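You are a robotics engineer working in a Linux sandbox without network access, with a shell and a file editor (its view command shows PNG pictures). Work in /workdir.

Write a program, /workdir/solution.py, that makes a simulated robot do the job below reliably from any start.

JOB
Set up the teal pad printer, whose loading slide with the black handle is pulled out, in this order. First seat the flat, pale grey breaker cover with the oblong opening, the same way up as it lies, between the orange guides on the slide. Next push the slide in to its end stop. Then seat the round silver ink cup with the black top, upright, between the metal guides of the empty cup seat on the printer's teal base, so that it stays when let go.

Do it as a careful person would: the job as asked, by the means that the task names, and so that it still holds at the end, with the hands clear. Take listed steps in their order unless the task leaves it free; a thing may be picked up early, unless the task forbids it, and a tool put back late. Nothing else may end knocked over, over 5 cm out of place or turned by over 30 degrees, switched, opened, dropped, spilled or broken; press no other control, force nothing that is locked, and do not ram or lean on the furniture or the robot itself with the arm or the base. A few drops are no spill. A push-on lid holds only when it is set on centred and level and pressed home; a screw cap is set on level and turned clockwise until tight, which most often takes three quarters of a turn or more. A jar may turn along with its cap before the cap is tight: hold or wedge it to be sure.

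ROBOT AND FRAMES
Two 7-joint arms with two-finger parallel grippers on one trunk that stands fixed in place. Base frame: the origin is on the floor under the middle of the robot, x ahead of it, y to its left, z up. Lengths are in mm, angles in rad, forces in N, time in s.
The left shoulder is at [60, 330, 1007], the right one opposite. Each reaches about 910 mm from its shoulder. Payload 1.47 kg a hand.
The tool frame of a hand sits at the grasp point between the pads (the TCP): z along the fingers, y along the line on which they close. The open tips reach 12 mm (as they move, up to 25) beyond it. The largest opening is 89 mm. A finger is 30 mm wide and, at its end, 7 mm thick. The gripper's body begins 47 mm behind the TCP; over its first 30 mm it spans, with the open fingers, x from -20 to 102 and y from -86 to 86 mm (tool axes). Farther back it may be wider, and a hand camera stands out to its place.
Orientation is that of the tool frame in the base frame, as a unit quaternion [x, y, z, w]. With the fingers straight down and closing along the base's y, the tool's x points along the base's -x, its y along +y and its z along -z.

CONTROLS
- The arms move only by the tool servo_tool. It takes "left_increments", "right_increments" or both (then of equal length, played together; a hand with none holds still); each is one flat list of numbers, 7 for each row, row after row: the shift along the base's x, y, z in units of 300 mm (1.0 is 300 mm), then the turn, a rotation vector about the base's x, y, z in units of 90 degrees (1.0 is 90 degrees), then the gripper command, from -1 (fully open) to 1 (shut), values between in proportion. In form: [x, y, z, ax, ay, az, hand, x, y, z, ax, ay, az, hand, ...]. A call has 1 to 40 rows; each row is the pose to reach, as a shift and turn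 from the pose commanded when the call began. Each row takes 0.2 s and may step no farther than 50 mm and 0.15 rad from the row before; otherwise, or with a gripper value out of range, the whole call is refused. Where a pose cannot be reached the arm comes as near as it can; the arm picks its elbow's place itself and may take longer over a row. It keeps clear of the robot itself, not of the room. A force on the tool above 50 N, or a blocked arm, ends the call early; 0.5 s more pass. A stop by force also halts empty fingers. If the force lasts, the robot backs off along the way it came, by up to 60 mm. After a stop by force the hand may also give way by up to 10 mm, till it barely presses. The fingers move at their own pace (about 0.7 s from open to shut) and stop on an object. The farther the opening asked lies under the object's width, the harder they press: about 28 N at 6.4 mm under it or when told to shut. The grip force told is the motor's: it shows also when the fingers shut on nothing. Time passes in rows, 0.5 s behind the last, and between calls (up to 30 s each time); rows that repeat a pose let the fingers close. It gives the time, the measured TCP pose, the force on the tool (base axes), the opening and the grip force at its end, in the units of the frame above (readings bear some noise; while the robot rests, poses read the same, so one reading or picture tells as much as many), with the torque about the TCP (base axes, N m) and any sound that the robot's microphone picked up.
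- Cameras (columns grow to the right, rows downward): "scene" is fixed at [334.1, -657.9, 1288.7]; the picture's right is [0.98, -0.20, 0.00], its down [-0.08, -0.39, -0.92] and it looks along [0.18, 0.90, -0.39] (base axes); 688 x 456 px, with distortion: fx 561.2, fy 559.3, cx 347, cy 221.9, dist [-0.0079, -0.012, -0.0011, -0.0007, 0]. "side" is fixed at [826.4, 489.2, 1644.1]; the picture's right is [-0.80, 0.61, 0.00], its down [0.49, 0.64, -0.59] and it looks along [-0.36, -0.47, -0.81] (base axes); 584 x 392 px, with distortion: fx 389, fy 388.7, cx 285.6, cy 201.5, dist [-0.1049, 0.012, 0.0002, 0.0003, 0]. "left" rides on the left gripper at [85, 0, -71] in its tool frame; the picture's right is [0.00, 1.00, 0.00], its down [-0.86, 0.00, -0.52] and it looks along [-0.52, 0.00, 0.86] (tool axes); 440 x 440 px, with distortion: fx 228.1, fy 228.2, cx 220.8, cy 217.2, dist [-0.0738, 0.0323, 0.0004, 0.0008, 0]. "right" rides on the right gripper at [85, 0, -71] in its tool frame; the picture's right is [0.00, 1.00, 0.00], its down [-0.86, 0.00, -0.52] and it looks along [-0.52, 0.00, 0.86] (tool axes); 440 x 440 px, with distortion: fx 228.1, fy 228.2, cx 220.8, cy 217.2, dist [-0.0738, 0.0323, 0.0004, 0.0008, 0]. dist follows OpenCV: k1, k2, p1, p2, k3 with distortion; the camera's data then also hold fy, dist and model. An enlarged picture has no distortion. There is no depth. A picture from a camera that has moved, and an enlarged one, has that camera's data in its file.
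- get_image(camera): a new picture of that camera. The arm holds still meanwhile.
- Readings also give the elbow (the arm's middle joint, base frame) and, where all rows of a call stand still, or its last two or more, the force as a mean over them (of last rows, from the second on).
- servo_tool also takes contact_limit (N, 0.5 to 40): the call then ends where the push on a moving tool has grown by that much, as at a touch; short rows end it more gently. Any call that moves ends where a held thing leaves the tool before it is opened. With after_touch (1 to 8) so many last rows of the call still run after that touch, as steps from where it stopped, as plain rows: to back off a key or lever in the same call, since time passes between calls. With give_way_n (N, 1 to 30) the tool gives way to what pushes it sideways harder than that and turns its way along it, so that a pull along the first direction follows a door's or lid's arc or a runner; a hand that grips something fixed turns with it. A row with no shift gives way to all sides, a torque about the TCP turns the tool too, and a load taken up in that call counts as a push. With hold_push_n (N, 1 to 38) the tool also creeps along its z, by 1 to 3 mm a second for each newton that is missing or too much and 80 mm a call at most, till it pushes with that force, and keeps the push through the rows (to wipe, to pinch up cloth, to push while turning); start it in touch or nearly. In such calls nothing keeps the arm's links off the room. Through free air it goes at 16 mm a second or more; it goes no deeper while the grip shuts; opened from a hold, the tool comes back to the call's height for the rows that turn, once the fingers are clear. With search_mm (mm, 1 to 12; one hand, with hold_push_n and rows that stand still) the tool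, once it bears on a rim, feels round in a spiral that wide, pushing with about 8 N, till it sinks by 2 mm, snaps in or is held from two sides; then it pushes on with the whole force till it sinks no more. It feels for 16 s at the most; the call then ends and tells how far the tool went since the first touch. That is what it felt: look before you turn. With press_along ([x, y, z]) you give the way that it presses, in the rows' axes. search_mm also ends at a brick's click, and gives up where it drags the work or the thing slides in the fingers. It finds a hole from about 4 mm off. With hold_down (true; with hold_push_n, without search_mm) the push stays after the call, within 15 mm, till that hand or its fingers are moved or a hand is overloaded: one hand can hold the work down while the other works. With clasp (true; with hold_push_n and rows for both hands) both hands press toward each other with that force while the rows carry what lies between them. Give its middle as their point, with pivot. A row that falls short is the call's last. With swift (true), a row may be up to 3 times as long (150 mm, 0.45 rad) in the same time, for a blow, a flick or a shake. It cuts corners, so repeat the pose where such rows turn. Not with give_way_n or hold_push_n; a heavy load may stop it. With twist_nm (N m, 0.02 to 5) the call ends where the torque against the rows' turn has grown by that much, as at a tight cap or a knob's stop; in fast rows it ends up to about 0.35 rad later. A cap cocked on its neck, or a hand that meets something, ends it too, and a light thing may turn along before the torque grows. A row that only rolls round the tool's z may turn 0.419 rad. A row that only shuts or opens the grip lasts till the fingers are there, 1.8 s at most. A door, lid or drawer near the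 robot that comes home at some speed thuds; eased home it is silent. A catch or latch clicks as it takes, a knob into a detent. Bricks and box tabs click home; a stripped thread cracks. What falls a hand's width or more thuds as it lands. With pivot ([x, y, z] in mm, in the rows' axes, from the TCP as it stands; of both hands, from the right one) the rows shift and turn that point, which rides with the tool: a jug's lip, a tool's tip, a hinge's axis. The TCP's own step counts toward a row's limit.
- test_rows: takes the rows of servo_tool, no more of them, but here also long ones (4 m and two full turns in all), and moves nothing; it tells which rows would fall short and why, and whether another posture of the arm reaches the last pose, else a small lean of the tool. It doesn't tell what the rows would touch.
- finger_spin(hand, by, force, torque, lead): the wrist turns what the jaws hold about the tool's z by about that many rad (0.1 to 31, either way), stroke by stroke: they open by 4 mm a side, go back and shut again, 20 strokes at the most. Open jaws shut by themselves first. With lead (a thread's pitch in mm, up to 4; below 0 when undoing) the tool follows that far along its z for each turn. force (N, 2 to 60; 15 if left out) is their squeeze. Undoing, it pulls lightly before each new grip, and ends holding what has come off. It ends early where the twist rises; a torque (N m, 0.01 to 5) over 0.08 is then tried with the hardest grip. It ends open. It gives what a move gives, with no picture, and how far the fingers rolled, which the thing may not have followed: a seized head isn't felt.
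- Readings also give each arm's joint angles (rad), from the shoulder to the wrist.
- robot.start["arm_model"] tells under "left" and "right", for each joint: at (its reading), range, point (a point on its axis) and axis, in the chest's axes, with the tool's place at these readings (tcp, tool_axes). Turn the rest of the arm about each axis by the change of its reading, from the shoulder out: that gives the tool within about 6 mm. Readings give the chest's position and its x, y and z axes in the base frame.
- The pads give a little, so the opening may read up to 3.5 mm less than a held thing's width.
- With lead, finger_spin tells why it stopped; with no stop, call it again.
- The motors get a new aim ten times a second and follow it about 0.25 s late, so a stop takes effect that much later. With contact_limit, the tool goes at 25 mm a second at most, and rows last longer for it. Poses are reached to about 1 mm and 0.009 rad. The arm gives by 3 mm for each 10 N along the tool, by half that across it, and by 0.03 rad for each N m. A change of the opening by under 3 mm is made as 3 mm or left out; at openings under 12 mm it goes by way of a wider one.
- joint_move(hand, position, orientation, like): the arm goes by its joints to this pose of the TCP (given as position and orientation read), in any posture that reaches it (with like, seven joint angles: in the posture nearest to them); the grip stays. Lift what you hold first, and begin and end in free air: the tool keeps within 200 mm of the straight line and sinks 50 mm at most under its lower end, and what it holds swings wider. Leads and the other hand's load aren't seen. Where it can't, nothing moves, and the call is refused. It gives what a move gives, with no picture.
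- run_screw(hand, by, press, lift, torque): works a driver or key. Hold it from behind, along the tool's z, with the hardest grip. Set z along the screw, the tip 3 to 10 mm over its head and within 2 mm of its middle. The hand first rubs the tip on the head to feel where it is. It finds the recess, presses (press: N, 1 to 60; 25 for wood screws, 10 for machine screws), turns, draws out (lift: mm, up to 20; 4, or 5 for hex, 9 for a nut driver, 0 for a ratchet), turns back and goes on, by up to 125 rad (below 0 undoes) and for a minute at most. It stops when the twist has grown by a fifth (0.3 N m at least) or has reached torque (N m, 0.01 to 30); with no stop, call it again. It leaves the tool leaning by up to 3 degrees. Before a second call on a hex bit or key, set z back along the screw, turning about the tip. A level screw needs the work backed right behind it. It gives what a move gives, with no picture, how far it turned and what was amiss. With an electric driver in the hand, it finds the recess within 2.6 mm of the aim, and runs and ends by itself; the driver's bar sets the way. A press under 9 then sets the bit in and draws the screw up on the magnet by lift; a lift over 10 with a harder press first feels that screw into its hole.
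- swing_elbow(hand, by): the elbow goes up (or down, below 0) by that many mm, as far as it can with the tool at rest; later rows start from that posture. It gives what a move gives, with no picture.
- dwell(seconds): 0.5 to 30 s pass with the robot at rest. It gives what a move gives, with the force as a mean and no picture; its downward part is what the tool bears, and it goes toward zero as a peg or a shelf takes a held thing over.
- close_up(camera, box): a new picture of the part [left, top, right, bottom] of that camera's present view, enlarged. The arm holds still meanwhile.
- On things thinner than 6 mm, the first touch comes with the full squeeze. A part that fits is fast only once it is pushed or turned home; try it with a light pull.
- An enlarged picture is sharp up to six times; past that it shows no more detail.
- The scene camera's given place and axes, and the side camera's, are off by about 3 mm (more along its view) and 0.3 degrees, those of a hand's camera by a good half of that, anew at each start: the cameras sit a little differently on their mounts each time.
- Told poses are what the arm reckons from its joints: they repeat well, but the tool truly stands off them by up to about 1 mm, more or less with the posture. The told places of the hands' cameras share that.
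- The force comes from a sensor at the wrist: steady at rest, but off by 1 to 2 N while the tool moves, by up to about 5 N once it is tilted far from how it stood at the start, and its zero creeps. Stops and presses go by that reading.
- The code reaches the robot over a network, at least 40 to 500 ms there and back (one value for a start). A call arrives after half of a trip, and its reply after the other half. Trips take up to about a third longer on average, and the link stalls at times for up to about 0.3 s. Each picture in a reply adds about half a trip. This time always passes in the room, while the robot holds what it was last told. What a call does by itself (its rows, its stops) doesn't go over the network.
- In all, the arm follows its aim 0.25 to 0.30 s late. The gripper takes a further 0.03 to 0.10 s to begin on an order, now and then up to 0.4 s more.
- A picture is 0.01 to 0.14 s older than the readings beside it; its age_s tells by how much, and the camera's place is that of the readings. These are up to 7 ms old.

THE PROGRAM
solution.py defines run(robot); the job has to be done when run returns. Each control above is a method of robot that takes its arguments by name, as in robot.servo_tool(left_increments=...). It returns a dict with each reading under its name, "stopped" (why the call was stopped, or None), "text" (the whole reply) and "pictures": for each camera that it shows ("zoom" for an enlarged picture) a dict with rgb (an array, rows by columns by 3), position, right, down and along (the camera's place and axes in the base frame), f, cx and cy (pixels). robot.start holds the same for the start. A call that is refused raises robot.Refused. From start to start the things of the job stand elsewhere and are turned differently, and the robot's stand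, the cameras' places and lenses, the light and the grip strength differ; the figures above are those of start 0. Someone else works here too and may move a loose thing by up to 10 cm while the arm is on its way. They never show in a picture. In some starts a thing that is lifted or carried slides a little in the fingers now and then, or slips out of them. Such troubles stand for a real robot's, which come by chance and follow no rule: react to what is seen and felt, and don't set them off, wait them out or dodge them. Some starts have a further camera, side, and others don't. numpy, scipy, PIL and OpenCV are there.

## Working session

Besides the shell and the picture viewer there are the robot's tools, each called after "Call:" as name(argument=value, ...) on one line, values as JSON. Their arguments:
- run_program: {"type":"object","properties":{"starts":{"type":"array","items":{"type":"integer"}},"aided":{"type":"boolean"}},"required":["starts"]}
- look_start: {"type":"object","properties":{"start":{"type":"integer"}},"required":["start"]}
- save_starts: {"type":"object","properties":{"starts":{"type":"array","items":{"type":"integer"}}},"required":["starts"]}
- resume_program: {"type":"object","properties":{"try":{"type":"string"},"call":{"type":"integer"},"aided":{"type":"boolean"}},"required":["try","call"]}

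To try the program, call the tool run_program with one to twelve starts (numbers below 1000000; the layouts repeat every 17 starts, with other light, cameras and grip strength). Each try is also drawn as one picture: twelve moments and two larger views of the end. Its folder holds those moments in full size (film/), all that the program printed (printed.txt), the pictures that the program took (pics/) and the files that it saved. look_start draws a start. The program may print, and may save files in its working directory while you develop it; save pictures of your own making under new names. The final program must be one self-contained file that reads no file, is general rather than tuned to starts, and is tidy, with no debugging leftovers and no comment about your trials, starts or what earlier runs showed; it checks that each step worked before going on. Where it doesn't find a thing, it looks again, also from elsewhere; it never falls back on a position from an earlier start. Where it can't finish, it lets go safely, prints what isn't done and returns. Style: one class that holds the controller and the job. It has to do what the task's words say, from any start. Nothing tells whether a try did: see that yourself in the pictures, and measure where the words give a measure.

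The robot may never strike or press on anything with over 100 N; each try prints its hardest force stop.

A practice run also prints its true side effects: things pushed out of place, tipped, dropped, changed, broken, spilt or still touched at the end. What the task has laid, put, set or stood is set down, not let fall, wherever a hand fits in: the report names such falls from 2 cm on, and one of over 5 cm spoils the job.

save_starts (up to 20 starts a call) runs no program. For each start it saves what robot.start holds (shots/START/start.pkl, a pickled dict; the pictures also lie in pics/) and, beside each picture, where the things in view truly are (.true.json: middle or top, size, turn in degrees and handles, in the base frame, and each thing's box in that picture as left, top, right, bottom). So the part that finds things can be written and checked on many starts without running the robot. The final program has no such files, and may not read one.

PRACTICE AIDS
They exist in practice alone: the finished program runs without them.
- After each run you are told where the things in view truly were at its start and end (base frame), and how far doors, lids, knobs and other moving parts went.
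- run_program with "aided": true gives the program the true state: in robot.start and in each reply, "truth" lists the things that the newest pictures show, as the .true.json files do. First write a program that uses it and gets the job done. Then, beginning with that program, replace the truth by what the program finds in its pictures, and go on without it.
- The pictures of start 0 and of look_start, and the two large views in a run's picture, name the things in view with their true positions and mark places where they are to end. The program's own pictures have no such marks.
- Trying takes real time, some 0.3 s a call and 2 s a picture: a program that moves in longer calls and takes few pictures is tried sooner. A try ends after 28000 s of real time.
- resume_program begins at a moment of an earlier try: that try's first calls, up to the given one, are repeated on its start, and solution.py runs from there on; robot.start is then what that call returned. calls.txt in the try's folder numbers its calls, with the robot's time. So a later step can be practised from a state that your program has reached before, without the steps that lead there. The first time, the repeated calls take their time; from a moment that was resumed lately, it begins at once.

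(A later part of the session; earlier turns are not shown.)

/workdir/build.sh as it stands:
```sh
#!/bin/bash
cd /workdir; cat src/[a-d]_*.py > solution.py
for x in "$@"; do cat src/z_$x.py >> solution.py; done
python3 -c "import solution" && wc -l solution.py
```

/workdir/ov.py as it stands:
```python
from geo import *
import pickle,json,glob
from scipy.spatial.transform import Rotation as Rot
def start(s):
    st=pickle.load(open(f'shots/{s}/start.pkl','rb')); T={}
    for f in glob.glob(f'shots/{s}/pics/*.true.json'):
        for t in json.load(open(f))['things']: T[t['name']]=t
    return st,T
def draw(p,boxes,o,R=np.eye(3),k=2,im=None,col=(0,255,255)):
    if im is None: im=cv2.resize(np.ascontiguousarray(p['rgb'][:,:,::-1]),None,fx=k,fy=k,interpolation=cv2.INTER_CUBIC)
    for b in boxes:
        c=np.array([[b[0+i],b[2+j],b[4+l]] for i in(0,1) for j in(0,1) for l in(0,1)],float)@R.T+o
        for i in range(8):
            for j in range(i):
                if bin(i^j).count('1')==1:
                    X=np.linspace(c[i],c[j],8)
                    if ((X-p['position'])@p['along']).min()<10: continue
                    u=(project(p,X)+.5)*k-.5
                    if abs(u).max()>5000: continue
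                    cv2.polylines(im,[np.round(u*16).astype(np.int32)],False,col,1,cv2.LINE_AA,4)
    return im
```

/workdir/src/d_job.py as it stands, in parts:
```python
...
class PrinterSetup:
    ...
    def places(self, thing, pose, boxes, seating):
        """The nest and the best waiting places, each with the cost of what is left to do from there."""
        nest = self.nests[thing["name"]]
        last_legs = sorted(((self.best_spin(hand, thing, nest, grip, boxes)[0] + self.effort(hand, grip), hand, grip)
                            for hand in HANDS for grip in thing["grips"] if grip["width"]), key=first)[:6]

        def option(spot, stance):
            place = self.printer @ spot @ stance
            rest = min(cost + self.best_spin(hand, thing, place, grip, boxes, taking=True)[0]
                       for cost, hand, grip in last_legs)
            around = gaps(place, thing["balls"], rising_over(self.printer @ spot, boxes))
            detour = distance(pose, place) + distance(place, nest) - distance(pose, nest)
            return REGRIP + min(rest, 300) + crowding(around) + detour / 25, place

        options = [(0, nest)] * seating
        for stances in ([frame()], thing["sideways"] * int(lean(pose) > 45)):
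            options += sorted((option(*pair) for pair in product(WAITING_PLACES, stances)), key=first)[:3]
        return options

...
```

```bash
cd /workdir && cat src/a_geometry.py src/b_shapes.py src/c_vision.py
```

```text
"""Set up the pad printer: seat the cover, push the slide in, seat the ink cup.

Lengths are in mm and angles in degrees.  A pose is a 4 x 4 matrix.  The printer's
frame lies midway between the orange guides of the pulled-out slide, on the slide's
top, with x pointing into the printer.  A loose thing's frame lies in the middle of
its underside.
"""
from collections import Counter
from functools import partial
from itertools import product
from operator import itemgetter

import cv2
import numpy as np
from numpy.linalg import inv, norm
from scipy.ndimage import map_coordinates, maximum_filter
from scipy.sparse.csgraph import dijkstra
from scipy.spatial.transform import Rotation


# ---------------------------------------------------------------- geometry

TIPPED = 10     # a thing that leans by more than this is not upright


def frame(x=0.0, y=0.0, z=0.0, yaw=0.0):
    c, s = np.cos(np.radians(yaw)), np.sin(np.radians(yaw))
    return np.array([[c, -s, 0, x], [s, c, 0, y], [0, 0, 1, z], [0, 0, 0, 1]], float)


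def rigid(position, rotation):
    pose = frame(*position)
    pose[:3, :3] = rotation.as_matrix()
    return pose


def turned(axis, angle):
    return rigid((0, 0, 0), Rotation.from_euler(axis, angle, degrees=True))


def hand_frame(x, y, z, facing, tilt):
    """A tool pose whose camera side heads to `facing`, its fingers tilted that way."""
    return rigid((x, y, z), Rotation.from_euler("ZYX", [facing, -tilt, 180], degrees=True))


def apply(pose, points):
    return np.asarray(points, float) @ np.swapaxes(pose[..., :3, :3], -1, -2) + (
        pose[..., None, :3, 3] if pose.ndim > 2 else pose[:3, 3])


def turn_between(a, b):
    """The rotation vector (rad, base axes) that turns pose a into pose b."""
    return Rotation.from_matrix(b[:3, :3] @ a[:3, :3].T).as_rotvec()


def distance(a, b):
    return norm(a[:3, 3] - b[:3, 3])


def lean(pose):
    return np.degrees(np.arccos(np.clip(pose[2, 2], -1, 1)))


def yaw_of(pose):
    return np.degrees(np.arctan2(pose[1, 0], pose[0, 0]))


def facing_of(tool):
    return np.degrees(np.arctan2(tool[..., 0, 1], -tool[..., 1, 1]))


def level(pose):
    return frame(*pose[:3, 3], yaw_of(pose))


def wrap(angle):
    return (angle + 180) % 360 - 180


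def rectangle(x0, x1, y0, y1):
    return np.array([(x0, y0), (x1, y0), (x1, y1), (x0, y1)], float)


def disc(radius, x=0.0, y=0.0):
    sides = max(8, int(radius * 1.5))
    angles = np.arange(sides) * 2 * np.pi / sides
    return radius / np.cos(np.pi / sides) * np.c_[np.cos(angles), np.sin(angles)] + (x, y)


def bracket(half_x, half_y, gap, wall, side):
    """A C-shaped guide round one end of a nest, open towards the nest's middle."""
    half = [(half_x, half_y), (half_x, gap), (half_x + wall, gap), (half_x + wall, half_y + wall)]
    return side * np.array(half + [(-x, y) for x, y in half[::-1]], float)


def arc(radius, z, angles):
    return np.c_[radius * np.cos(angles), radius * np.sin(angles), np.full_like(angles, z)]


def trace(line):
    """Points about 4 mm apart along a chain of corners, and its direction at each."""
    sides = np.diff(line, axis=0)
    lengths = norm(sides, axis=1) + 1e-9
    counts = np.maximum(lengths // 4, 1).astype(int)
    side = np.repeat(np.arange(len(sides)), counts)
    part = (np.arange(len(side)) - (np.cumsum(counts) - counts)[side] + 0.5) / counts[side]
    return line[side] + part[:, None] * sides[side], (sides / lengths[:, None])[side]


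def capsule(a, b, radius):
    """A chain of balls (x, y, z, radius) from a to b."""
    count = 1 + int(np.ceil(norm(np.subtract(b, a)) / max(radius, 7)))
    return np.linspace([*a, radius], [*b, radius], count)


def moved_balls(pose, balls):
    return np.c_[apply(pose, balls[:, :3]), balls[:, 3]]


def placed(pose, boxes):
    """Boxes (x0, x1, y0, y1, z0, z1) at a pose, each as (base-to-box pose, half size)."""
    spans = np.reshape(boxes, (-1, 3, 2))
    return [(inv(pose @ frame(*span.mean(1))), (span[:, 1] - span[:, 0]) / 2) for span in spans]


def rising_over(pose, boxes):
    """The boxes that are in the way at this pose, leaving out what an upright thing rests on there."""
    return [(to_box, half) for to_box, half in boxes
            if lean(pose) > TIPPED or inv(to_box)[2, 3] + half[2] > pose[2, 3] + 4]


def gaps(poses, balls, boxes):
    """The least gap between the balls and each box, for each pose of the balls."""
    centres = apply(poses, balls[:, :3])
    least = []
    for to_box, half in boxes:
        outside = np.abs(apply(to_box, centres)) - half
        gap = norm(np.maximum(outside, 0), axis=-1) + np.minimum(outside.max(-1), 0)
        least.append((gap - balls[:, 3]).min(-1))
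    return np.stack(least, -1)


def crowding(room):
    """The cost of having only these gaps to the boxes."""
    return (150 * np.exp(-np.maximum(room, -25) / 6)).sum(-1)


# ---------------------------------------------------------------- the robot

HANDS = ("left", "right")
SHOULDERS = {"left": np.array([60, 330, 1007]), "right": np.array([60, -330, 1007])}
OPEN = 89
PARKED = {"left": hand_frame(380, 360, 1130, 0, 25), "right": hand_frame(380, -360, 1130, 0, 25)}
PARKED_JOINTS = [0, -0.9, 0, 2.4, 0, 1.2, 0]
LOOKOUTS = (("left", hand_frame(420, 60, 1110, 0, 35)), ("right", PARKED["right"]), ("left", PARKED["left"]),
            ("right", hand_frame(470, -170, 1080, 30, 30)), ("left", hand_frame(470, 260, 1080, -30, 30)))
# The linkage swings, so the fingertips and the knuckles move with the opening.
OPENINGS = (0, 30, 40, 60, 75, 89)
TIP_REACH = (24.4, 24.4, 23.8, 21.3, 17.6, 12.3)
KNUCKLE_Y = (53, 66, 70, 78, 83, 87)
KNUCKLE_Z = (-37, -45, -48, -55, -61, -67)


def tip_reach(opening):
    return np.interp(opening, OPENINGS, TIP_REACH)


def hand_balls(opening):
    """The hand as balls in the tool frame."""
    tip, jaw = tip_reach(opening), opening / 2
    knuckle = (0, np.interp(opening, OPENINGS, KNUCKLE_Y) - 11, np.interp(opening, OPENINGS, KNUCKLE_Z))
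    half = np.vstack(
        [capsule((x, jaw + 3.5, tip - 3.5), (x, jaw + 3.5, tip - 36), 3.7) for x in (-12, 0, 12)]
        + [capsule((0, jaw + 5, tip - 15), (0, jaw + 5, tip - 42), 8.5),
           capsule((0, jaw + 5, tip - 42), knuckle, 11),
           capsule(knuckle, (0, 40, -100), 12),
           capsule((0, 0, -70), (0, 30, -70), 25),
           capsule((0, 18, -95), (0, 18, -150), 38)])
    return np.vstack([half, half * (1, -1, 1, 1),
                      capsule((-42, 0, -92), (-42, 0, -106), 19),
                      capsule((86, 0, -73), (86, 0, -73), 24),
                      capsule((80, 0, -85), (37, 0, -125), 14),
                      capsule((0, 0, -170), (0, 0, -270), 50)])


# ---------------------------------------------------------------- the printer and its parts

BENCH = -56
STROKE = 130
ASIDE = 105     # so far the slide is pushed in to bare the bench under it
SEAT_AT = (140, 206, -6)
PUSH_AT, PULL_AT = (-177, 0, 27), (-95, 0, 31)     # the grasp point, with the shut fingers against the slide
PRINTER_BOXES = (
    (50, 290, -275, -95, -56, 212),     # control box with its lamps
    (18, 50, -158, -122, 10, 48),       # power switch
    (32, 50, -242, -214, 15, 43),       # print button
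    (30, 50, -275, -95, -56, -44),      # feet
    (85, 400, -15, 85, 190, 430),       # head
    (90, 170, -4, 76, 119, 130),        # pad holder
    (102, 158, 8, 64, 80, 190),         # printing pad and its rod
    (30, 400, -85, 152, -56, -22),      # base
    (70, 305, 148, 264, -56, -6))       # block under the cup seat
SLIDE_BOXES = (
    (-108, 73, -83, 83, -12, 0),        # plate
    (-120, -108, -87, 87, -13, 24),     # front plate
    (-164, -120, -51, 51, 6, 18))       # handle
GUIDE_BOXES = ((-48.5, 48.5, 42, 76, 0, 8), (-48.5, 48.5, -76, -42, 0, 8))
BENCH_BOX = (-200, 500, -900, 900, -200, BENCH)
# Room that the hands stay out of: the bench itself, and its back, where other work lies.
KEEP_OUT = ((-200, 500, -900, 900, -200, -66), (40, 500, 287, 900, -56, 35))

# Free places on the bench, beside the slide, where a thing can wait for a better grip.
WAITING_PLACES = [frame(-110, side * y, BENCH) for side in (-1, 1) for y in (190, 240, 300)]

# A shape is a list of upright prisms: (outline, bottom, top, channel, sign).  The bottom
# edge is looked for where the wall shows, else the top edge.  The sign tells whether the
# prism is higher or lower in that channel than what is round it (0: either).
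PALE, WARM = 0, 1
GUIDES = [(bracket(40.8, 68.3, 42.7, 7.4, side), 1.3, 7.8, WARM, 1) for side in (1, -1)]
SEAT = [(rectangle(-60.2, 160.2, -50.2, 50.2), 0.3, 0.3, WARM, 1)] + [
    (bracket(36.2, 36.2, 22.3, 7.8, side), 7.5, 7.5, PALE, 0) for side in (1, -1)]
COVER_SHAPE = ([(rectangle(-37.5, 37.5, -65, 65), 0, 20, PALE, 1), (rectangle(-17, 17, -24, 24), 20, 21.5, PALE, -1)]
               + [(disc(5.75, x, y), 20, 20, PALE, -1) for x in (-23, 0, 23) for y in (-56, 56)]
               + [(disc(2.75, x, y), 20, 20, PALE, -1) for x in (-31, 31) for y in (-20, 20)])
CUP_SHAPE = [(disc(30), 48, 48, PALE, 1), (disc(33), 0, np.nan, PALE, 1), (disc(15.8), 48, 56, PALE, -1)]
CUP_ON_ITS_SIDE = frame(-24, 0, 33) @ turned("y", 94)


def prism_edges(shape, eye):
    """A shape's edges as seen from above: rows of point, direction, way out, channel and sign."""
    rows = []
    for outline, bottom, top, channel, sign in shape:
        points, ways = trace(np.c_[outline, np.zeros(len(outline))][np.arange(-1, len(outline))])
        outward = np.cross(ways, (0, 0, 1))
        points[:, 2] = np.where(((eye - points) * outward).sum(1) > 0, bottom, top)
        rows.append(np.c_[points, ways, outward, np.full((len(points), 2), (channel, sign))])
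    return np.vstack(rows)


def cup_edges(eye):
    """The cup's edges as seen from any side.  From low down, its outline and its bright flange show."""
    reach = norm(eye[:2])
    rise = (eye[2] - 48) / reach
    if rise > 0.6:
        return prism_edges(CUP_SHAPE, eye)
    towards, half = np.arctan2(eye[1], eye[0]), np.arccos(min(30 / reach, 1))
    near, far = towards + np.linspace(-half, half, 22), towards - np.linspace(half, 2 * np.pi - half, 24)
    top = arc(30, 48, far if rise > 0 else near)
    lines = [(np.vstack([arc(30, 10, near[:1]), top, arc(30, 10, near[-1:])]), 24),
             (arc(33, 0, near if eye[2] > 0 else far), 24),
             (arc(33, 7.5, near), -500)]
    rows = []
    for line, inside in lines:
        points, ways = trace(line)
        rows.append(np.c_[points, ways, points - (0, 0, inside), np.full((len(points), 2), (PALE, 1))])
    return np.vstack(rows + [prism_edges(CUP_SHAPE[-1:], eye)] * int(rise > 0.25))


def cover_grip(along, tilt):
    """A grip across the cover, with the fingertips' lowest corner just over its underside."""
    tips = hand_frame(0, along, 3.5 + 15 * abs(np.sin(np.radians(tilt))), 90, tilt)
    return dict(pose=tips @ frame(z=-tip_reach(75)), opening=OPEN, width=75, cost=abs(along) / 3 + tilt ** 2 / 25)


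def cover_press(across, along, facing, tilt):
    """The shut fingertips set on the cover's top, to draw it along."""
    tips = hand_frame(across, along, 20 + 15 * np.sin(np.radians(tilt)), facing, tilt)
    return dict(pose=tips @ frame(z=-tip_reach(0)), opening=0, width=0, cost=300 + tilt)


def cup_grip(pose, width, cost):
    return dict(pose=pose, opening=width + 22, width=width, cost=cost)


def posture(shape, yaws, planes, size, poses, slack):
    """How to search for a thing: what it looks like, at which yaws, on which planes of what half size.

    Wherever that shows, the thing's edges are fitted from each of `poses`, with this slack.
    """
    return dict(shape=shape, yaws=yaws, planes=planes, size=size, poses=poses, slack=slack)


RESTING, TUMBLED = (20, 20, 5, 2, 2, 20), (20, 20, 15, 10, 10, 20)
LEVELS = [frame(z=z) for z in (BENCH, -20, 2)]
SLOPES = [frame(-50, 83 * side) @ turned("x", -angle * side) for side in (-1, 1) for angle in range(15, 80, 10)]

# A thing's first posture is the upright one; the other is how it may lie after a fall.
COVER = dict(
    name="breaker cover",
    edges=partial(prism_edges, COVER_SHAPE),
    postures=[posture(COVER_SHAPE, range(0, 180, 10), LEVELS, (350, 700), [frame()], RESTING),
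              posture(COVER_SHAPE, range(0, 180, 10), SLOPES, (180, 160), [frame()], TUMBLED)],
    spins=(0, 180),
    slabs=[(0, (-37.5, 37.5, -65, 65, 0, 20))],
    balls=np.vstack([capsule((x, -56, 10), (x, 56, 10), 10) for x in (-28.5, 0, 28.5)]),
    grips=([cover_grip(along, tilt) for along in (0, -16, 16, -34, 34, -52, 52) for tilt in (0, 15, 30, -15)]
           + [cover_grip(along, 55) for along in (-34, -52)]
           + [cover_press(across, along, facing, tilt)
              for across, along in ((0, -38), (0, -57), (-27, 0), (-27, -38), (27, -38), (-27, -57), (27, -57))
              for facing, tilt in ((0, 0), (90, 0), (0, 35), (90, 35), (180, 35))]),
    sideways=[],
    nest=partial(prism_edges, GUIDES),
    sight=30,
    retreat=28)

CUP = dict(
    name="ink cup",
    edges=cup_edges,
    postures=[posture(CUP_SHAPE, [0], LEVELS, (350, 700), [frame()], RESTING),
              posture([(disc(29), 31, 31, PALE, 1)], [0], LEVELS[::2], (350, 700),
                      [frame(yaw=yaw) @ CUP_ON_ITS_SIDE for yaw in range(0, 360, 30)], TUMBLED)],
    spins=range(0, 360, 15),
    slabs=[(yaw, (-29, 29, -15, 15, 0, 52)) for yaw in (0, 60, 120)],
    balls=np.vstack([np.c_[disc(25), np.full((37, 2), (z, 7))][::2] for z in (7, 24, 41)]),
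    grips=([cup_grip(hand_frame(0, 0, 38, 0, tilt), 60, abs(tilt - 30)) for tilt in (30, 15, 45, 0)]
           # A cup on its side is stood up with a steep grip, or first moved clear by its two ends.
           + [cup_grip(hand_frame(x, 0, 38, 0, tilt), 60, 50) for x, tilt in ((-6, 55), (-6, 68), (6, -30))]
           + [cup_grip(frame(-6, 0, 28) @ turned("y", 90) @ frame(yaw=yaw), 56, 80) for yaw in (90, -90)]),
    sideways=[frame(yaw=yaw) @ CUP_ON_ITS_SIDE for yaw in (0, 90, -90)],
    nest=partial(prism_edges, SEAT),
    sight=0,
    retreat=62)


def thing_boxes(thing, pose):
    return [box for yaw, slab in thing["slabs"] for box in placed(pose @ frame(yaw=yaw), slab)]


# ---------------------------------------------------------------- vision

def channels(picture):
    red, green, blue = np.moveaxis(picture["rgb"].astype(np.float32), -1, 0)
    warm = red - (green + blue) / 2
    return np.stack([cv2.GaussianBlur(layer, (0, 0), 0.6) for layer in (red + warm / 2, warm)])


def project(view, points):
    """Pixel columns and rows of points; NaN where a point is not in the picture."""
    x, y, z = np.moveaxis((points - view["position"]) @ np.c_[view["right"], view["down"], view["along"]], -1, 0)
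    z = np.where(z > 0.4 * np.hypot(x, y), z, np.nan)
    x, y = x / z, y / z
    k1, k2, p1, p2, k3 = view.get("dist", np.zeros(5))
    r2 = x * x + y * y
    radial = 1 + r2 * (k1 + r2 * (k2 + r2 * k3))
    column = view["cx"] - 0.5 + view["f"] * (x * radial + 2 * p1 * x * y + p2 * (r2 + 2 * x * x))
    row = view["cy"] - 0.5 + view.get("fy", view["f"]) * (y * radial + 2 * p2 * x * y + p1 * (r2 + 2 * y * y))
    rows, columns = view["rgb"].shape[:2]
    inside = (column > 2) & (column < columns - 3) & (row > 2) & (row < rows - 3)
    return np.where(inside[..., None], np.stack([column, row], -1), np.nan)


def hidden(view, points, boxes):
    """Which points the hands or the boxes hide from the camera."""
    eye = view["position"]
    rays = points - eye
    length = norm(rays, axis=1, keepdims=True)
    centres, radii = view["balls"][:, :3] - eye, view["balls"][:, 3]
    along = rays / length @ centres.T
    passing = (centres ** 2).sum(1) - along ** 2
    blocked = ((passing < (radii + 1) ** 2) & (along > 2 * radii) & (along < length)).any(1)
    for to_box, half in boxes:
        origin = apply(to_box, eye)
        local = rays @ to_box[:3, :3].T + 1e-9
        ends = np.stack([(-half - origin) / local, (half - origin) / local])
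        enter, leave = ends.min(0).max(1), ends.max(0).min(1)
        blocked |= (enter < leave) & (enter > 0) & (enter < 1 - 8 / length[:, 0])
    return blocked


def match_edges(view, samples, pose, span, boxes):
    """Look across each visible edge sample, `span` mm each way, for the picture's edge.

    Gives the samples' numbers, their misses (mm), how the misses change with the pose
    (shift and turn in its own axes), a pixel's size (mm), and whether an edge was there.
    """
    points = apply(pose, samples[:, :3])
    pixels = project(view, points)
    flow = np.stack([(project(view, points + 0.1 * axis) - pixels) / 0.1 for axis in pose[:3, :3].T], -1)
    seen = np.flatnonzero(np.isfinite(flow).all((1, 2)) & ~hidden(view, points, boxes))
    pixels, flow = pixels[seen], flow[seen]
    local, ways, outward, channel, sign = np.hsplit(samples[seen], (3, 6, 9, 10))

    tangent = np.einsum("nij,nj->ni", flow, ways)
    across = tangent[:, ::-1] * (1, -1) / norm(tangent, axis=1, keepdims=True)
    gain = np.einsum("ni,nij->nj", across, flow)
    across *= np.sign((gain * outward).sum(1))[:, None]
    gain = np.einsum("ni,nij->nj", across, flow)
    pixel = 1 / norm(gain, axis=1)
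    ticks = np.linspace(-1, 1, 33)
    offsets = ticks * (span / pixel + 1.5)[:, None]

    def sample(shift):
        at = pixels[:, None] + (offsets + shift)[..., None] * across[:, None]
        layer = np.broadcast_to(channel, offsets.shape)
        return map_coordinates(view["layers"], [layer, at[..., 1], at[..., 0]], order=1, mode="nearest")

    step = sample(-1) - sample(1)
    step = np.where(sign == 0, np.abs(step), step * sign)
    peak = (step[:, 1:-1] >= step[:, :-2]) & (step[:, 1:-1] > step[:, 2:])
    best = 1 + np.argmax(peak * step[:, 1:-1] * (1 - 0.5 * ticks[1:-1] ** 2), axis=1)
    each = np.arange(len(seen))
    before, top, after = (step[each, best + k] for k in (-1, 0, 1))
    fraction = np.clip((before - after) / np.minimum(2 * (before - 2 * top + after), -1e-6), -1, 1)
    miss = (offsets[each, best] + fraction * (offsets[:, 1] - offsets[:, 0])) * pixel
    unit = gain * pixel[:, None]
    return seen, miss, np.c_[unit, np.cross(local, unit)], pixel, peak[each, best - 1] & (top > 9)


def fit(view, edges, guess, slack, boxes=(), span=8, share=0.3):
    """Fit a thing's edges to those in the picture, starting from a guess.

    `slack` is how far the guess may be off: mm along, and degrees about, the base's axes.
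    Gives the pose and a score: how much of the edges in view was found, of which there
    must be at least the given share.  The score is None where too little is in view.
    """
    axes = np.kron(np.eye(2), guess[:3, :3])
    stiffness = axes.T @ np.diag(1 / np.r_[slack[:3], np.radians(slack[3:])] ** 2) @ axes
    change, pose = np.zeros(6), guess
    for reach in (span, span, span / 2, span / 4, 1, 0.5):
        samples = edges(apply(inv(pose), view["position"]))
        seen, miss, slope, pixel, found = match_edges(view, samples, pose, reach, boxes)
        if len(seen) < 0.6 * share * len(samples):
            return guess, None if pose is guess else 0.0
        noise = np.hypot(0.4 * pixel, 0.3)
        step = np.zeros(6)
        for width in (1, 0.5, 0.25, 0.25):
            weight = found / (1 + ((miss - slope @ step) / np.hypot(noise, width * reach)) ** 2) ** 2
            weight *= 0.25 / noise ** 2
            step = np.linalg.solve(slope.T @ (weight[:, None] * slope) + stiffness,
                                   slope.T @ (weight * miss) - stiffness @ change)
        change += step
        pose = guess @ rigid(change[:3], Rotation.from_rotvec(change[3:]))
    good = found & (np.abs(miss - slope @ step) < 2 * noise)
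    signs = samples[:, -1]
    return pose, np.mean([good[signs[seen] == sign].sum()
                          / max((signs[seen] == sign).sum(), share * (signs == sign).sum())
                          for sign in set(signs) - {0}])


def candidates(view, shape, yaws, planes, size, count=8):
    """Poses on these planes at which the picture, laid flat at the shape's top, is most like the shape."""
    cell = 2.5
    x, y = np.meshgrid(*(np.arange(-extent, extent, cell) for extent in size))
    half = int(max(norm(outline, axis=1).max() for outline, *_ in shape) / cell) + 4
    stencils = []
    for yaw in yaws:
        paint = np.zeros((2 * half + 1,) * 2, np.float32)
        for outline, *_, sign in shape:
            corners = outline @ frame(yaw=yaw)[:2, :2].T / cell + half
            cv2.fillPoly(paint, [np.int32(np.round(corners * 16))], float(sign > 0), shift=4)
        mask = cv2.dilate(paint, np.ones((7, 7)))
        paint = cv2.GaussianBlur(paint, (0, 0), 1)
        paint = (paint - paint[mask > 0].mean()) * mask
        stencils.append((yaw, paint / norm(paint), mask / mask.sum(), mask.sum()))
    found = []
    for plane in planes:
        pixels = project(view, apply(plane, np.dstack([x, y, np.full_like(x, shape[0][2])])))
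        pixels = np.nan_to_num(pixels, nan=-10).astype(np.float32)
        flat = cv2.GaussianBlur(cv2.remap(view["layers"][shape[0][3]], pixels, None, cv2.INTER_LINEAR), (0, 0), 0.8)
        likeness = []
        for _, paint, mask, area in stencils:
            spread = cv2.filter2D(flat ** 2, -1, mask) - cv2.filter2D(flat, -1, mask) ** 2
            likeness.append(cv2.filter2D(flat, -1, paint) / np.sqrt(area * (np.maximum(spread, 0) + 200)))
        best = np.max(likeness, 0)
        for row, column in np.argwhere((best == maximum_filter(best, 11)) & (best > 0.25)):
            yaw = yaws[np.argmax([layer[row, column] for layer in likeness])]
            found.append((best[row, column], plane @ frame(x[row, column], y[row, column], 0, yaw)))
    return [pose for _, pose in sorted(found, key=lambda item: -item[0])[:count]]
```

```bash
cd /workdir && sed -n 315,355p src/d_job.py; echo ------; cat src/z_dev.py src/z_drop.py; echo -----; cat t2.py plan_t.py ll.sh lk.py vt.py; ls; ls tries 2>/dev/null
```

```text
                if score is None or distance(pose, frame(*view["position"])) > 450 and score < SEEN:
                    continue
                score *= score > SEEN and self.is_borne(pose, boxes)
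            for how in thing["postures"][:2 if thing is sought else 1]:
                if score < SURE:
                    pose, score = max([(pose, score), *self.search(view, thing, boxes, **how)], key=second)
            if score:
                self.where[name] = pose if lean(pose) > TIPPED else level(pose)
                self.leans[name] = lean(pose)
                seen.append(name)
            else:
                self.where.pop(name, None)
        return seen

    def search(self, view, thing, boxes, shape, yaws, planes, size, poses, slack):
        """The poses, with their scores, in which the picture shows a thing in this posture."""
        for spot, guess in product(candidates(view, shape, yaws, self.printer @ planes, size), poses):
            pose, score = fit(view, thing["edges"], spot @ guess, slack, boxes, share=0.45)
            if (score or 0) > FOUND and self.is_borne(pose, boxes):
                yield pose, score

    def is_borne(self, pose, boxes):
        """Whether the bench or one of the boxes is there to bear a thing in this pose."""
        gap = gaps(pose, np.zeros((1, 4)), boxes + placed(self.printer, BENCH_BOX)).min()
        return -10 < gap < 12 + 65 * np.sin(np.radians(lean(pose)))

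    def measure_slide(self):
        """Look at the guides from one and the same place in front of the printer."""
        self.get_ready("left", OPEN)
        self.travel("left", self.printer @ hand_frame(-70, 70, 110, 0, 40))
        view = self.look("left")
        if not self.measure_nest(view, COVER, span=12):
            raise RuntimeError("the orange guides don't show where they should")
        self.survey(view)
        return self.nests[COVER["name"]]

    def measure_nest(self, view, thing, span=6):
        pose, score = fit(view, thing["nest"], self.nests[thing["name"]], (8, 8, 5, 0.05, 0.05, 1),
                          self.solids(), span, share=0.25)
        if (score or 0) > 0.5:
            self.nests[thing["name"]] = pose
------


# ---- development hooks
import pickle, time, builtins, os
_LOG = [None]
def print(*a, **k):
    if os.environ.get('DEVOUT'): return builtins.print(*a, **k)
    if _LOG[0] is None: _LOG[0] = open('log.txt', 'w')
    builtins.print(*a, **k, file=_LOG[0], flush=True)
    if str(a[0]).startswith(('Trying', 'Not done', 'The printer')): builtins.print('#%d' % _n[0], *a)
def _fmt(p):
    return '(%6.1f %6.1f %6.1f | %6.1f' % (*p[:3, 3], yaw_of(p)) + (' lean %.1f to %.0f)' % (lean(p), np.degrees(np.arctan2(p[1, 2], p[0, 2]))) if lean(p) > .3 else ')')
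def _tf(p):
    return '(%6.1f %6.1f %6.1f | f%6.1f t%5.1f)' % (*p[:3, 3], facing_of(p), 180 - lean(p))
_P = PrinterSetup
_n = [0, 0]
def _wrap(name, after):
    f = getattr(_P, name)
    def g(self, *a, **k):
        t = time.process_time(); r = f(self, *a, **k); after(self, a, k, r, time.process_time() - t); return r
    setattr(_P, name, g)
def _send(s, a, k, r, t):
    h = a[0]; _n[0] += 1; st = s.state
    print('  #%d %5.1fs %s n%d' % (_n[0], st['clock'], h[0], len(a[1])), _tf(s.tool(h)), 'err %.1f %.3f' % (distance(s.tool(h), a[1][-1]), norm(turn_between(s.tool(h), a[1][-1]))),
          k.get('contact_limit', ''), 'w%.1f' % st[h + '_grip_width'], 'F', st[h + '_ft_force'], 'J', np.round(st[h + '_joint angles'], 1).tolist(), 'e%d' % st[h + '_elbow'][2], (st['stopped'] or '')[:130], st['heard'] or '')
def _look(s, a, k, r, t):
    _n[0] += 1; _n[1] += 1; print('  #%d look %d' % (_n[0], _n[1]), a[0])
    pickle.dump(({k: v for k, v in r.items() if k != 'layers'}, s.printer, dict(s.nests), dict(s.where), s.held and dict(s.held, thing=s.held['thing']['name']), {k: v for k, v in s.state.items() if k not in ('pictures', 'arm_model')}), open('look%02d.pkl' % _n[1], 'wb'))
_scores = []
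_fit = fit
def fit(view, shape, *a, **k):
    r = _fit(view, shape, *a, **k); _scores.append(('G' if shape is COVER['nest'] else 'S' if shape is CUP['nest'] else 'C' if shape is COVER['edges'] else 'K', r[1])); return r
def _sc():
    out = ''
    for key in 'GSCK':
        v = ['-' if x is None else '%d' % (100 * x) for c, x in _scores if c == key]
        if len(v) > 10: v = v[:1] + ['|'] + sorted([x for x in v[1:] if x != '-'], key=int)[::-1][:6]
        if v: out += ' %s[%s]' % (key, ' '.join(v))
    _scores.clear(); return out
_wrap('send', _send); _wrap('look', _look)
_wrap('survey', lambda s, a, k, r, t: print('survey', [(n, _fmt(s.where[n]), round(float(s.leans[n]), 1)) for n in r], 'unknown:', [x['name'] for x in (COVER, CUP) if x['name'] not in s.where], _sc(), '%.1fs' % t))
_wrap('measure_nest', lambda s, a, k, r, t: print('nest', r, _fmt(s.nests[a[1]['name']]), _sc()))
_wrap('measure_load', lambda s, a, k, r, t: print('load', _fmt(s.tool(s.held['hand']) @ s.held['pose']), 'in tool', np.round(s.held['pose'][:3, 3], 1), _sc()))
_wrap('best_grip', lambda s, a, k, r, t: print('grip', round(r[0]), r[1], _tf(r[2]['pose']), _tf(r[3]), '%.1fs' % t))
_wrap('best_place', lambda s, a, k, r, t: print('place', _fmt(r[0]), r[1], '%.1fs' % t))
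_wrap('route', lambda s, a, k, r, t: print('route', a[0], [(_tf(p), round(float(g))) for p, g in r], '%.1fs' % t))
_wrap('drag', lambda s, a, k, r, t: print('drag done'))
_init = _P.__init__
def _newinit(s, robot):
    class R:
        def __getattr__(_, n):
            f = getattr(robot, n)
            if n not in ('swing_elbow', 'joint_move'): return f
            def g(**k):
                r = f(**k); _n[0] += 1; h = k['hand']; print('  #%d' % _n[0], n, h, r[h + '_position'], np.round(r[h + '_joint angles'], 1).tolist(), r[h + '_elbow'], r['stopped']); return r
            return g
    _init(s, R())
_P.__init__ = _newinit


# ---- practice only: let go of each thing once near an edge
_rng = np.random.default_rng(int(abs(hash(str(time.time()))) % 2 ** 31))
_todo = {COVER['name']: _rng.uniform(70, 150), CUP['name']: _rng.uniform(38, 66)}
_send0 = _P.send
def _dropping(s, hand, poses, **k):
    h = s.held
    if h and h['thing']['name'] in _todo:
        n = h['thing']['name']
        for i, p in enumerate(poses):
            q = (inv(s.printer) @ p @ h['pose'])[:3, 3]
            if q[2] > 0 and (abs(q[1]) < _todo[n] if n == COVER['name'] else q[0] > _todo[n]):
                q0 = (inv(s.printer) @ (poses[i - 1] if i else s.tool(hand)) @ h['pose'])[:3, 3]
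                t = _todo.pop(n); f = (t - q0[0]) / (q[0] - q0[0]) if n != COVER['name'] else 1
                p = p.copy(); p[:3, 3] -= (1 - np.clip(f, 0, 1)) * s.printer[:3, :3] @ (q - q0)
                _send0(s, hand, list(poses[:i]) + [p, p])
                print('DROP', n, (inv(s.printer) @ s.tool(hand) @ h['pose'])[:3, 3].round())
                s.opening[hand] = OPEN; _send0(s, hand, [s.tool(hand)] * 5)
                s.held = None
                s.move(hand, frame(z=HOVER) @ s.tool(hand), 15)
                raise RuntimeError('practice drop of ' + n)
    _send0(s, hand, poses, **k)
_P.send = _dropping
-----
import os,sys; os.environ['DEVOUT']='1'
from plan_t import *
import pickle
def restore(run,n):
    v,printer,nests,where,held,st=pickle.load(open(f'runs/{run}/look{n:02d}.pkl','rb')); v['layers']=channels(v)
    r=R(); r.start=st; j=PrinterSetup(r); j.printer=printer; j.nests=nests; j.where=where; return j,v
if __name__=='__main__':
  for n in (9,10,11,12,13,14,15,16):
    j,v=restore('011_start11',n); j.survey(v,sought=COVER)
    if COVER['name'] in j.where: j.best_grip(COVER,j.where[COVER['name']])
  for n in (5,7,8):
    j,v=restore('011_start9',n); j.survey(v,sought=COVER)
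  for n in (5,7,8):
    j,v=restore('011_start8',n); j.survey(v,sought=COVER)
    if COVER['name'] in j.where: j.best_grip(COVER,j.where[COVER['name']])
import sys,time,importlib,os
os.environ["DEVOUT"]="1"
from ov import start
import solution as S
from solution import *
class R:
    Refused=KeyError
def mk(s):
    st,T=start(s); r=R(); r.start=st; j=PrinterSetup(r)
    j.printer=frame(*T['pad printer fixture']['top']); j.nests={COVER['name']:j.printer,CUP['name']:j.printer@frame(*SEAT_AT)}
    c=T['blank breaker cover']; j.where={COVER['name']:frame(*c['centre'][:2],820,c['yaw']),CUP['name']:frame(*T['ink cup']['centre'][:2],820)}
    for h in HANDS: put(j,h,PARKED[h]); j.state[h+'_joint angles']=[0]*7
    return j
def put(j,h,p): j.state[h+'_position']=p[:3,3]; j.state[h+'_orientation']=Rotation.from_matrix(p[:3,:3]).as_quat()
def sim(j,thing):
    for k in range(3):
        cost,h,g,goal=j.best_grip(thing,j.where[thing['name']])
        j.state[h+'_grip_width']=g['opening']; j.route(h,goal@frame(z=-70))
        j.held=dict(hand=h,thing=thing,width=g['width'],opening=g['opening'],pose=inv(goal)@j.where.pop(thing['name'])); put(j,h,frame(z=12)@goal); j.state[h+'_grip_width']=g['width']
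        t,n=j.best_place(True); e=frame(z=24 if n else 12)@t@inv(j.held['pose']); j.route(h,e); j.held=None; j.where[thing['name']]=t; put(j,h,PARKED[h])
        if n: break
if __name__=='__main__':
  for s in map(int,sys.argv[1:]):
    print('-----',s); j=mk(s); sim(j,COVER)
    j.nests[COVER['name']]=j.where[COVER['name']]=j.printer@frame(130); sim(j,CUP)
#!/bin/bash
# compact log: decisions only
grep -E "^(survey \[\(|grip|place|Trying|DROP|load|nest|drag|Not|The)" runs/$1/log.txt | sed 's/  */ /g; s/breaker //g; s/unknown: \[[^]]*\]//; s/ [0-9.]*s$//; s/\.[0-9] / /g' | cut -c1-${2:-150}
"""python3 lk.py RUN out cols k n1 n2 ... : looks with overlays of what was believed AFTER the look"""
import sys,pickle,glob,cv2,numpy as np
from mont import mont
run,out,cols,k=sys.argv[1],sys.argv[2],int(sys.argv[3]),float(sys.argv[4])
ns=sys.argv[5:] or [f[-6:-4] for f in sorted(glob.glob(f'runs/{run}/look*.pkl'))]
ims=[cv2.resize(np.ascontiguousarray(pickle.load(open(f'runs/{run}/look{int(n):02d}.pkl','rb'))[0]['rgb'][:,:,::-1]),None,fx=k,fy=k,interpolation=cv2.INTER_CUBIC) for n in ns]
mont(ims,cols,out,ns)
"""offline vision tests"""
import time,sys,pickle,json,glob
exec(open('src/a_geometry.py').read()); exec(open('src/b_shapes.py').read()); exec(open('src/c_vision.py').read())
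from mont import mont
def look(run,n):
    v,printer,nests,where,held,st=pickle.load(open(f'runs/{run}/look{n:02d}.pkl','rb')); v['layers']=channels(v); return v,printer,nests,where,held,st
def overlay(v,edges,pose,boxes=(),k=2,im=None):
    if im is None: im=cv2.resize(np.ascontiguousarray(v['rgb'][:,:,::-1]),None,fx=k,fy=k,interpolation=cv2.INTER_CUBIC)
    s=edges(apply(inv(pose),v['position']))
    seen,miss,slope,pixel,found=match_edges(v,s,pose,0.5,boxes)
    u=project(v,apply(pose,s[:,:3]))
    good=found&(abs(miss)<2*np.hypot(.4*pixel,.3))
    for i,g in zip(seen,good):
        cv2.circle(im,tuple(np.int32(np.round(((u[i]+.5)*k-.5)*16))),20,(255,0,0) if g else (0,0,255),-1,cv2.LINE_AA,4)
    return im
def crop(v,im,pose,k,r=50):
    u=np.nan_to_num(project(v,apply(pose,[0,0,20])),nan=220)*k; im=cv2.copyMakeBorder(im,r*k,r*k,r*k,r*k,0); x,y=u.astype(int); return im[y:y+2*r*k,x:x+2*r*k]
def fmt(p): 
    return '(%6.1f %6.1f %6.1f | yaw %6.1f lean %4.1f toward %4.0f)'%(*p[:3,3],yaw_of(p),lean(p),np.degrees(np.arctan2(p[1,2],p[0,2])))
base.txt
build.sh
cal.py
geo.py
lay.py
lk.py
ll.sh
mont.py
ov.py
pics
pk.py
plan_t.py
runs
shots
solution.py
src
src_v1
start0
summ.py
t.py
t1.py
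t2.py
v
vt.py
```

```bash
cd /workdir && sed -i 's/        options = \[(0, nest)\] \* seating/        options = [(0, nest)] if seating else []/' src/d_job.py && ./build.sh dev && python3 t2.py 2>&1 | cut -c1-230; sed -n 305,316p src/d_job.py
```

```text
1133 solution.py
survey [] unknown: ['breaker cover']  C[21 | 32 26 24 10 10 7] K[-] 2.6s
survey [('ink cup', '( 484.5  270.2  820.0 |   -0.0)', 0.5)] unknown: ['breaker cover']  C[24 | 26 25 25 21 20 20] K[95] 2.7s
survey [('ink cup', '( 483.7  271.1  818.3 |   -0.0)', 0.7)] unknown: ['breaker cover']  C[65 | 60 34 29 26 25 25] K[97] 2.7s
survey [('breaker cover', '( 552.0 -104.4  881.1 |    3.4 lean 59.4 to -87)', 59.4)] unknown: []  C[20 | 93 92 92 92 59 41] K[-] 2.6s
grip 93 right (  -0.0   -4.6   24.4 | f  90.0 t 15.0) ( 553.0 -123.0  897.4 | f -86.6 t 44.4) 1.2s
survey [('ink cup', '( 484.5  270.3  820.5 |   -0.0)', 0.5)] unknown: ['breaker cover']  C[24 | 27 27 25 20 20 20] K[94] 2.7s
survey [('breaker cover', '( 551.8 -102.5  878.4 |    3.4 lean 59.0 to -87)', 59.0)] unknown: []  C[- | 92 92 92 43 29 27] K[-] 2.6s
grip 110 right (  -0.0   -4.6   24.4 | f  90.0 t 15.0) ( 552.8 -121.1  894.9 | f -86.6 t 44.0) 1.2s
survey [('ink cup', '( 482.9  270.9  821.3 |   -0.0)', 0.4)] unknown: ['breaker cover']  C[56 | 45 37 35 34 34 33] K[84] 2.6s
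survey [('breaker cover', '( 551.7 -107.0  880.3 |    3.6 lean 58.4 to -87)', 58.4), ('ink cup', '( 485.7  274.8  822.1 |   -0.0)', 0.2)] unknown: []  C[66 | 81 81 81 81 81 68] K[72 71 26 35 - 26 31 2 18] 3.0s
grip 83 right (  -0.0   -4.6   24.4 | f  90.0 t 15.0) ( 552.7 -125.4  896.9 | f -86.4 t 43.4) 1.2s
survey [('breaker cover', '( 596.1  -67.5  857.5 |    0.0 lean 34.8 to -90)', 34.8)] unknown: ['ink cup']  C[4 | 99 99 32 31 26 26] K[26 23 3 9 - 11 4 7] 2.9s
survey [('breaker cover', '( 593.9  -69.9  859.0 |   -0.0 lean 35.0 to -89)', 35.0), ('ink cup', '( 488.8  370.7  819.2 |   -0.0)', 0.5)] unknown: []  C[- | 98 98 42 37 35 30] K[100] 2.7s
survey [('breaker cover', '( 597.1  -71.3  858.4 |  179.8 lean 34.4 to -90)', 34.4)] unknown: []  C[42 | 96 96 96 96 96 96] K[-] 2.7s
survey [] unknown: ['breaker cover']  C[4 | 33 26 25 18 17 12] K[-] 2.5s
survey [('ink cup', '( 575.2  227.9  816.0 |   -0.0)', 0.6)] unknown: ['breaker cover']  C[63 | 58 36 30 28 27 26] K[99] 2.6s
survey [] unknown: ['breaker cover']  C[- | 40 28 19 14 13 12] K[-] 2.7s
    def survey(self, view, sought=None):
        """Bring the loose things' places up to date.  Gives the names of those seen."""
        seen = []
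        for thing in self.loose:
            name, boxes = thing["name"], self.solids(without=thing)
            if self.held and self.held["thing"] is thing:
                continue
            pose, score = None, 0
            if name in self.where:
                pose, score = fit(view, thing["edges"], self.where[name], RESTING, boxes)
                if score is None or distance(pose, frame(*view["position"])) > 450 and score < SEEN:
                    continue
```

```bash
cd /workdir && time python3 plan_t.py $(seq 0 16) 2>&1 | grep -E "^(---|grip|place|Trace|.*Error)" | cut -c1-150
```

```text
----- 0
grip 100 right (  -0.0  -38.6   24.4 | f  90.0 t 15.0) ( 549.8 -153.4  844.4 | f   8.0 t 15.0) 1.5s
place ( 530.0 -146.0  820.0 |  180.0) False 0.3s
grip 53 right (  -0.0   -4.6   24.4 | f  90.0 t 15.0) ( 530.0 -150.6  844.4 | f  90.0 t 15.0) 1.6s
place ( 640.0   44.0  876.0 |  180.0) True 0.3s
grip 10 left (   0.0    0.0   38.0 | f  -0.0 t 30.0) ( 519.0  311.0  858.0 | f  -0.0 t 30.0) 3.3s
place ( 780.0  250.0  870.0 |    0.0) True 1.5s
----- 1
grip 138 right (  -0.0    0.0   21.1 | f  90.0 t  0.0) ( 636.0 -225.0  841.1 | f  73.0 t  0.0) 1.3s
place ( 580.0 -206.0  820.0 |    0.0) False 0.3s
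grip 111 left (  -0.0   -8.8   26.2 | f  90.0 t 30.0) ( 580.0 -197.2  846.2 | f -90.0 t 30.0) 1.6s
place ( 690.0   94.0  876.0 |    0.0) True 0.3s
grip 10 left (   0.0    0.0   38.0 | f  -0.0 t 30.0) ( 574.0  378.0  858.0 | f  -0.0 t 30.0) 3.2s
place ( 830.0  300.0  870.0 |    0.0) True 1.6s
----- 2
grip 54 right (  -0.0   -4.6   24.4 | f  90.0 t 15.0) ( 575.1 -312.4  844.4 | f 104.0 t 15.0) 1.3s
place ( 640.0   -6.0  876.0 |    0.0) True 0.3s
grip 9 left (   0.0    0.0   38.0 | f  -0.0 t 30.0) ( 483.0  -82.0  858.0 | f  -0.0 t 30.0) 3.0s
place ( 780.0  200.0  870.0 |    0.0) True 1.4s
----- 3
grip 100 right (  -0.0  -38.6   24.4 | f  90.0 t 15.0) ( 510.3 -113.4  844.4 | f  32.0 t 15.0) 1.4s
place ( 530.0 -146.0  820.0 |  180.0) False 0.3s
grip 53 right (  -0.0   -4.6   24.4 | f  90.0 t 15.0) ( 530.0 -150.6  844.4 | f  90.0 t 15.0) 1.4s
place ( 640.0   44.0  876.0 |  180.0) True 0.3s
grip 11 left (   0.0    0.0   38.0 | f  -0.0 t 30.0) ( 493.0  371.0  858.0 | f -30.0 t 30.0) 2.7s
place ( 780.0  250.0  870.0 |    0.0) True 1.3s
----- 4
grip 149 right (  -0.0   -4.6   24.4 | f  90.0 t 15.0) ( 615.0 -105.4  844.4 | f  49.0 t 15.0) 1.2s
place ( 580.0 -146.0  820.0 |    0.0) False 0.3s
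grip 111 left (  -0.0   -8.8   26.2 | f  90.0 t 30.0) ( 580.0 -137.2  846.2 | f -90.0 t 30.0) 1.6s
place ( 690.0   94.0  876.0 |    0.0) True 0.3s
grip 10 left (   0.0    0.0   38.0 | f  -0.0 t 30.0) ( 539.0  353.0  858.0 | f  -0.0 t 30.0) 2.7s
place ( 830.0  300.0  870.0 |    0.0) True 1.5s
----- 5
grip 52 right (  -0.0   -4.6   24.4 | f  90.0 t 15.0) ( 540.8 -310.5  844.4 | f -87.0 t 15.0) 1.3s
place ( 640.0   44.0  876.0 |    0.0) True 0.3s
grip 9 left (   0.0    0.0   38.0 | f  -0.0 t 30.0) ( 508.0  177.0  858.0 | f  -0.0 t 30.0) 3.4s
place ( 780.0  250.0  870.0 |    0.0) True 1.5s
----- 6
grip 48 right (  -0.0   -4.6   24.4 | f  90.0 t 15.0) ( 544.7 -187.5  844.4 | f -19.0 t 15.0) 1.7s
place ( 640.0   45.0  876.0 |  180.0) True 0.2s
grip 9 left (   0.0    0.0   38.0 | f  -0.0 t 30.0) ( 552.0  392.0  858.0 | f  -0.0 t 30.0) 2.5s
place ( 780.0  251.0  870.0 |    0.0) True 1.5s
----- 7
grip 49 right (  -0.0   -4.6   24.4 | f  90.0 t 15.0) ( 543.3 -179.7  844.4 | f  36.0 t 15.0) 1.6s
place ( 640.0   -6.0  876.0 |  180.0) True 0.3s
grip 10 left (   0.0    0.0   38.0 | f  -0.0 t 30.0) ( 486.0  224.0  858.0 | f  15.0 t 30.0) 2.9s
place ( 780.0  200.0  870.0 |    0.0) True 1.4s
----- 8
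grip 85 right (  -0.0   -4.6   24.4 | f  90.0 t 15.0) ( 561.7 -132.5  844.4 | f  86.0 t 15.0) 1.2s
place ( 640.0   -6.0  876.0 |    0.0) True 0.3s
grip 9 left (   0.0    0.0   38.0 | f  -0.0 t 30.0) ( 575.0  229.0  858.0 | f  -0.0 t 30.0) 2.8s
place ( 780.0  200.0  870.0 |    0.0) True 1.3s
----- 9
grip 51 right (  -0.0   -4.6   24.4 | f  90.0 t 15.0) ( 584.9 -233.1  844.4 | f  63.0 t 15.0) 1.2s
place ( 640.0   44.0  876.0 |  180.0) True 0.3s
grip 11 left (   0.0    0.0   38.0 | f  -0.0 t 30.0) ( 490.0  369.0  858.0 | f -30.0 t 30.0) 2.7s
place ( 780.0  250.0  870.0 |    0.0) True 1.3s
----- 10
grip 61 right (  -0.0   -4.6   24.4 | f  90.0 t 15.0) ( 537.3 -215.6  844.4 | f  35.0 t 15.0) 1.2s
place ( 640.0   94.0  876.0 |  180.0) True 0.3s
grip 9 left (   0.0    0.0   38.0 | f  -0.0 t 30.0) ( 555.0  360.0  858.0 | f  -0.0 t 30.0) 2.7s
place ( 780.0  300.0  870.0 |    0.0) True 1.4s
----- 11
grip 167 right (  -0.0  -16.0   21.1 | f  90.0 t  0.0) ( 594.3 -166.3  841.1 | f 153.0 t  0.0) 1.1s
place ( 530.0 -196.0  820.0 |    0.0) False 0.3s
grip 52 right (  -0.0   -4.6   24.4 | f  90.0 t 15.0) ( 530.0 -200.6  844.4 | f  90.0 t 15.0) 1.5s
place ( 640.0   -6.0  876.0 |    0.0) True 0.3s
grip 11 left (   0.0    0.0   38.0 | f  -0.0 t 30.0) ( 485.0  272.0  858.0 | f  30.0 t 30.0) 3.0s
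place ( 780.0  200.0  870.0 |  -15.0) True 1.4s
----- 12
grip 50 right (  -0.0   -4.6   24.4 | f  90.0 t 15.0) ( 577.8 -265.9  844.4 | f  24.0 t 15.0) 1.3s
place ( 640.0   44.0  876.0 |    0.0) True 0.3s
grip 9 left (   0.0    0.0   38.0 | f  -0.0 t 30.0) ( 491.0  161.0  858.0 | f  -0.0 t 30.0) 3.1s
place ( 780.0  250.0  870.0 |    0.0) True 1.5s
----- 13
grip 61 right (  -0.0   -4.6   24.4 | f  90.0 t 15.0) ( 569.1 -276.7  844.4 | f -31.0 t 15.0) 1.4s
place ( 640.0   94.0  876.0 |    0.0) True 0.3s
grip 10 left (   0.0    0.0   38.0 | f  -0.0 t 30.0) ( 507.0  446.0  858.0 | f  -0.0 t 30.0) 2.5s
place ( 780.0  300.0  870.0 |    0.0) True 1.4s
----- 14
grip 60 right (  -0.0   -4.6   24.4 | f  90.0 t 15.0) ( 578.6 -265.0  844.4 | f -13.0 t 15.0) 1.4s
place ( 640.0   94.0  876.0 |    0.0) True 0.3s
grip 9 left (   0.0    0.0   38.0 | f  -0.0 t 30.0) ( 607.0  380.0  858.0 | f  -0.0 t 30.0) 2.4s
place ( 780.0  300.0  870.0 |    0.0) True 1.4s
----- 15
grip 61 right (  -0.0   -4.6   24.4 | f  90.0 t 15.0) ( 550.1 -271.6  844.4 | f -32.0 t 15.0) 1.5s
place ( 640.0   94.0  876.0 |    0.0) True 0.3s
grip 10 left (   0.0    0.0   38.0 | f  -0.0 t 30.0) ( 492.0  466.0  858.0 | f -15.0 t 30.0) 2.7s
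place ( 780.0  300.0  870.0 |    0.0) True 1.6s
----- 16
grip 50 right (  -0.0   -4.6   24.4 | f  90.0 t 15.0) ( 561.7 -268.9  844.4 | f  59.0 t 15.0) 1.4s
place ( 640.0   -6.0  876.0 |  180.0) True 0.3s
grip 10 left (   0.0    0.0   38.0 | f  -0.0 t 30.0) ( 499.0  205.0  858.0 | f  -0.0 t 30.0) 3.4s
place ( 780.0  200.0  870.0 |    0.0) True 1.4s
real	2m50.085s
user	2m49.071s
sys	0m1.009s
```

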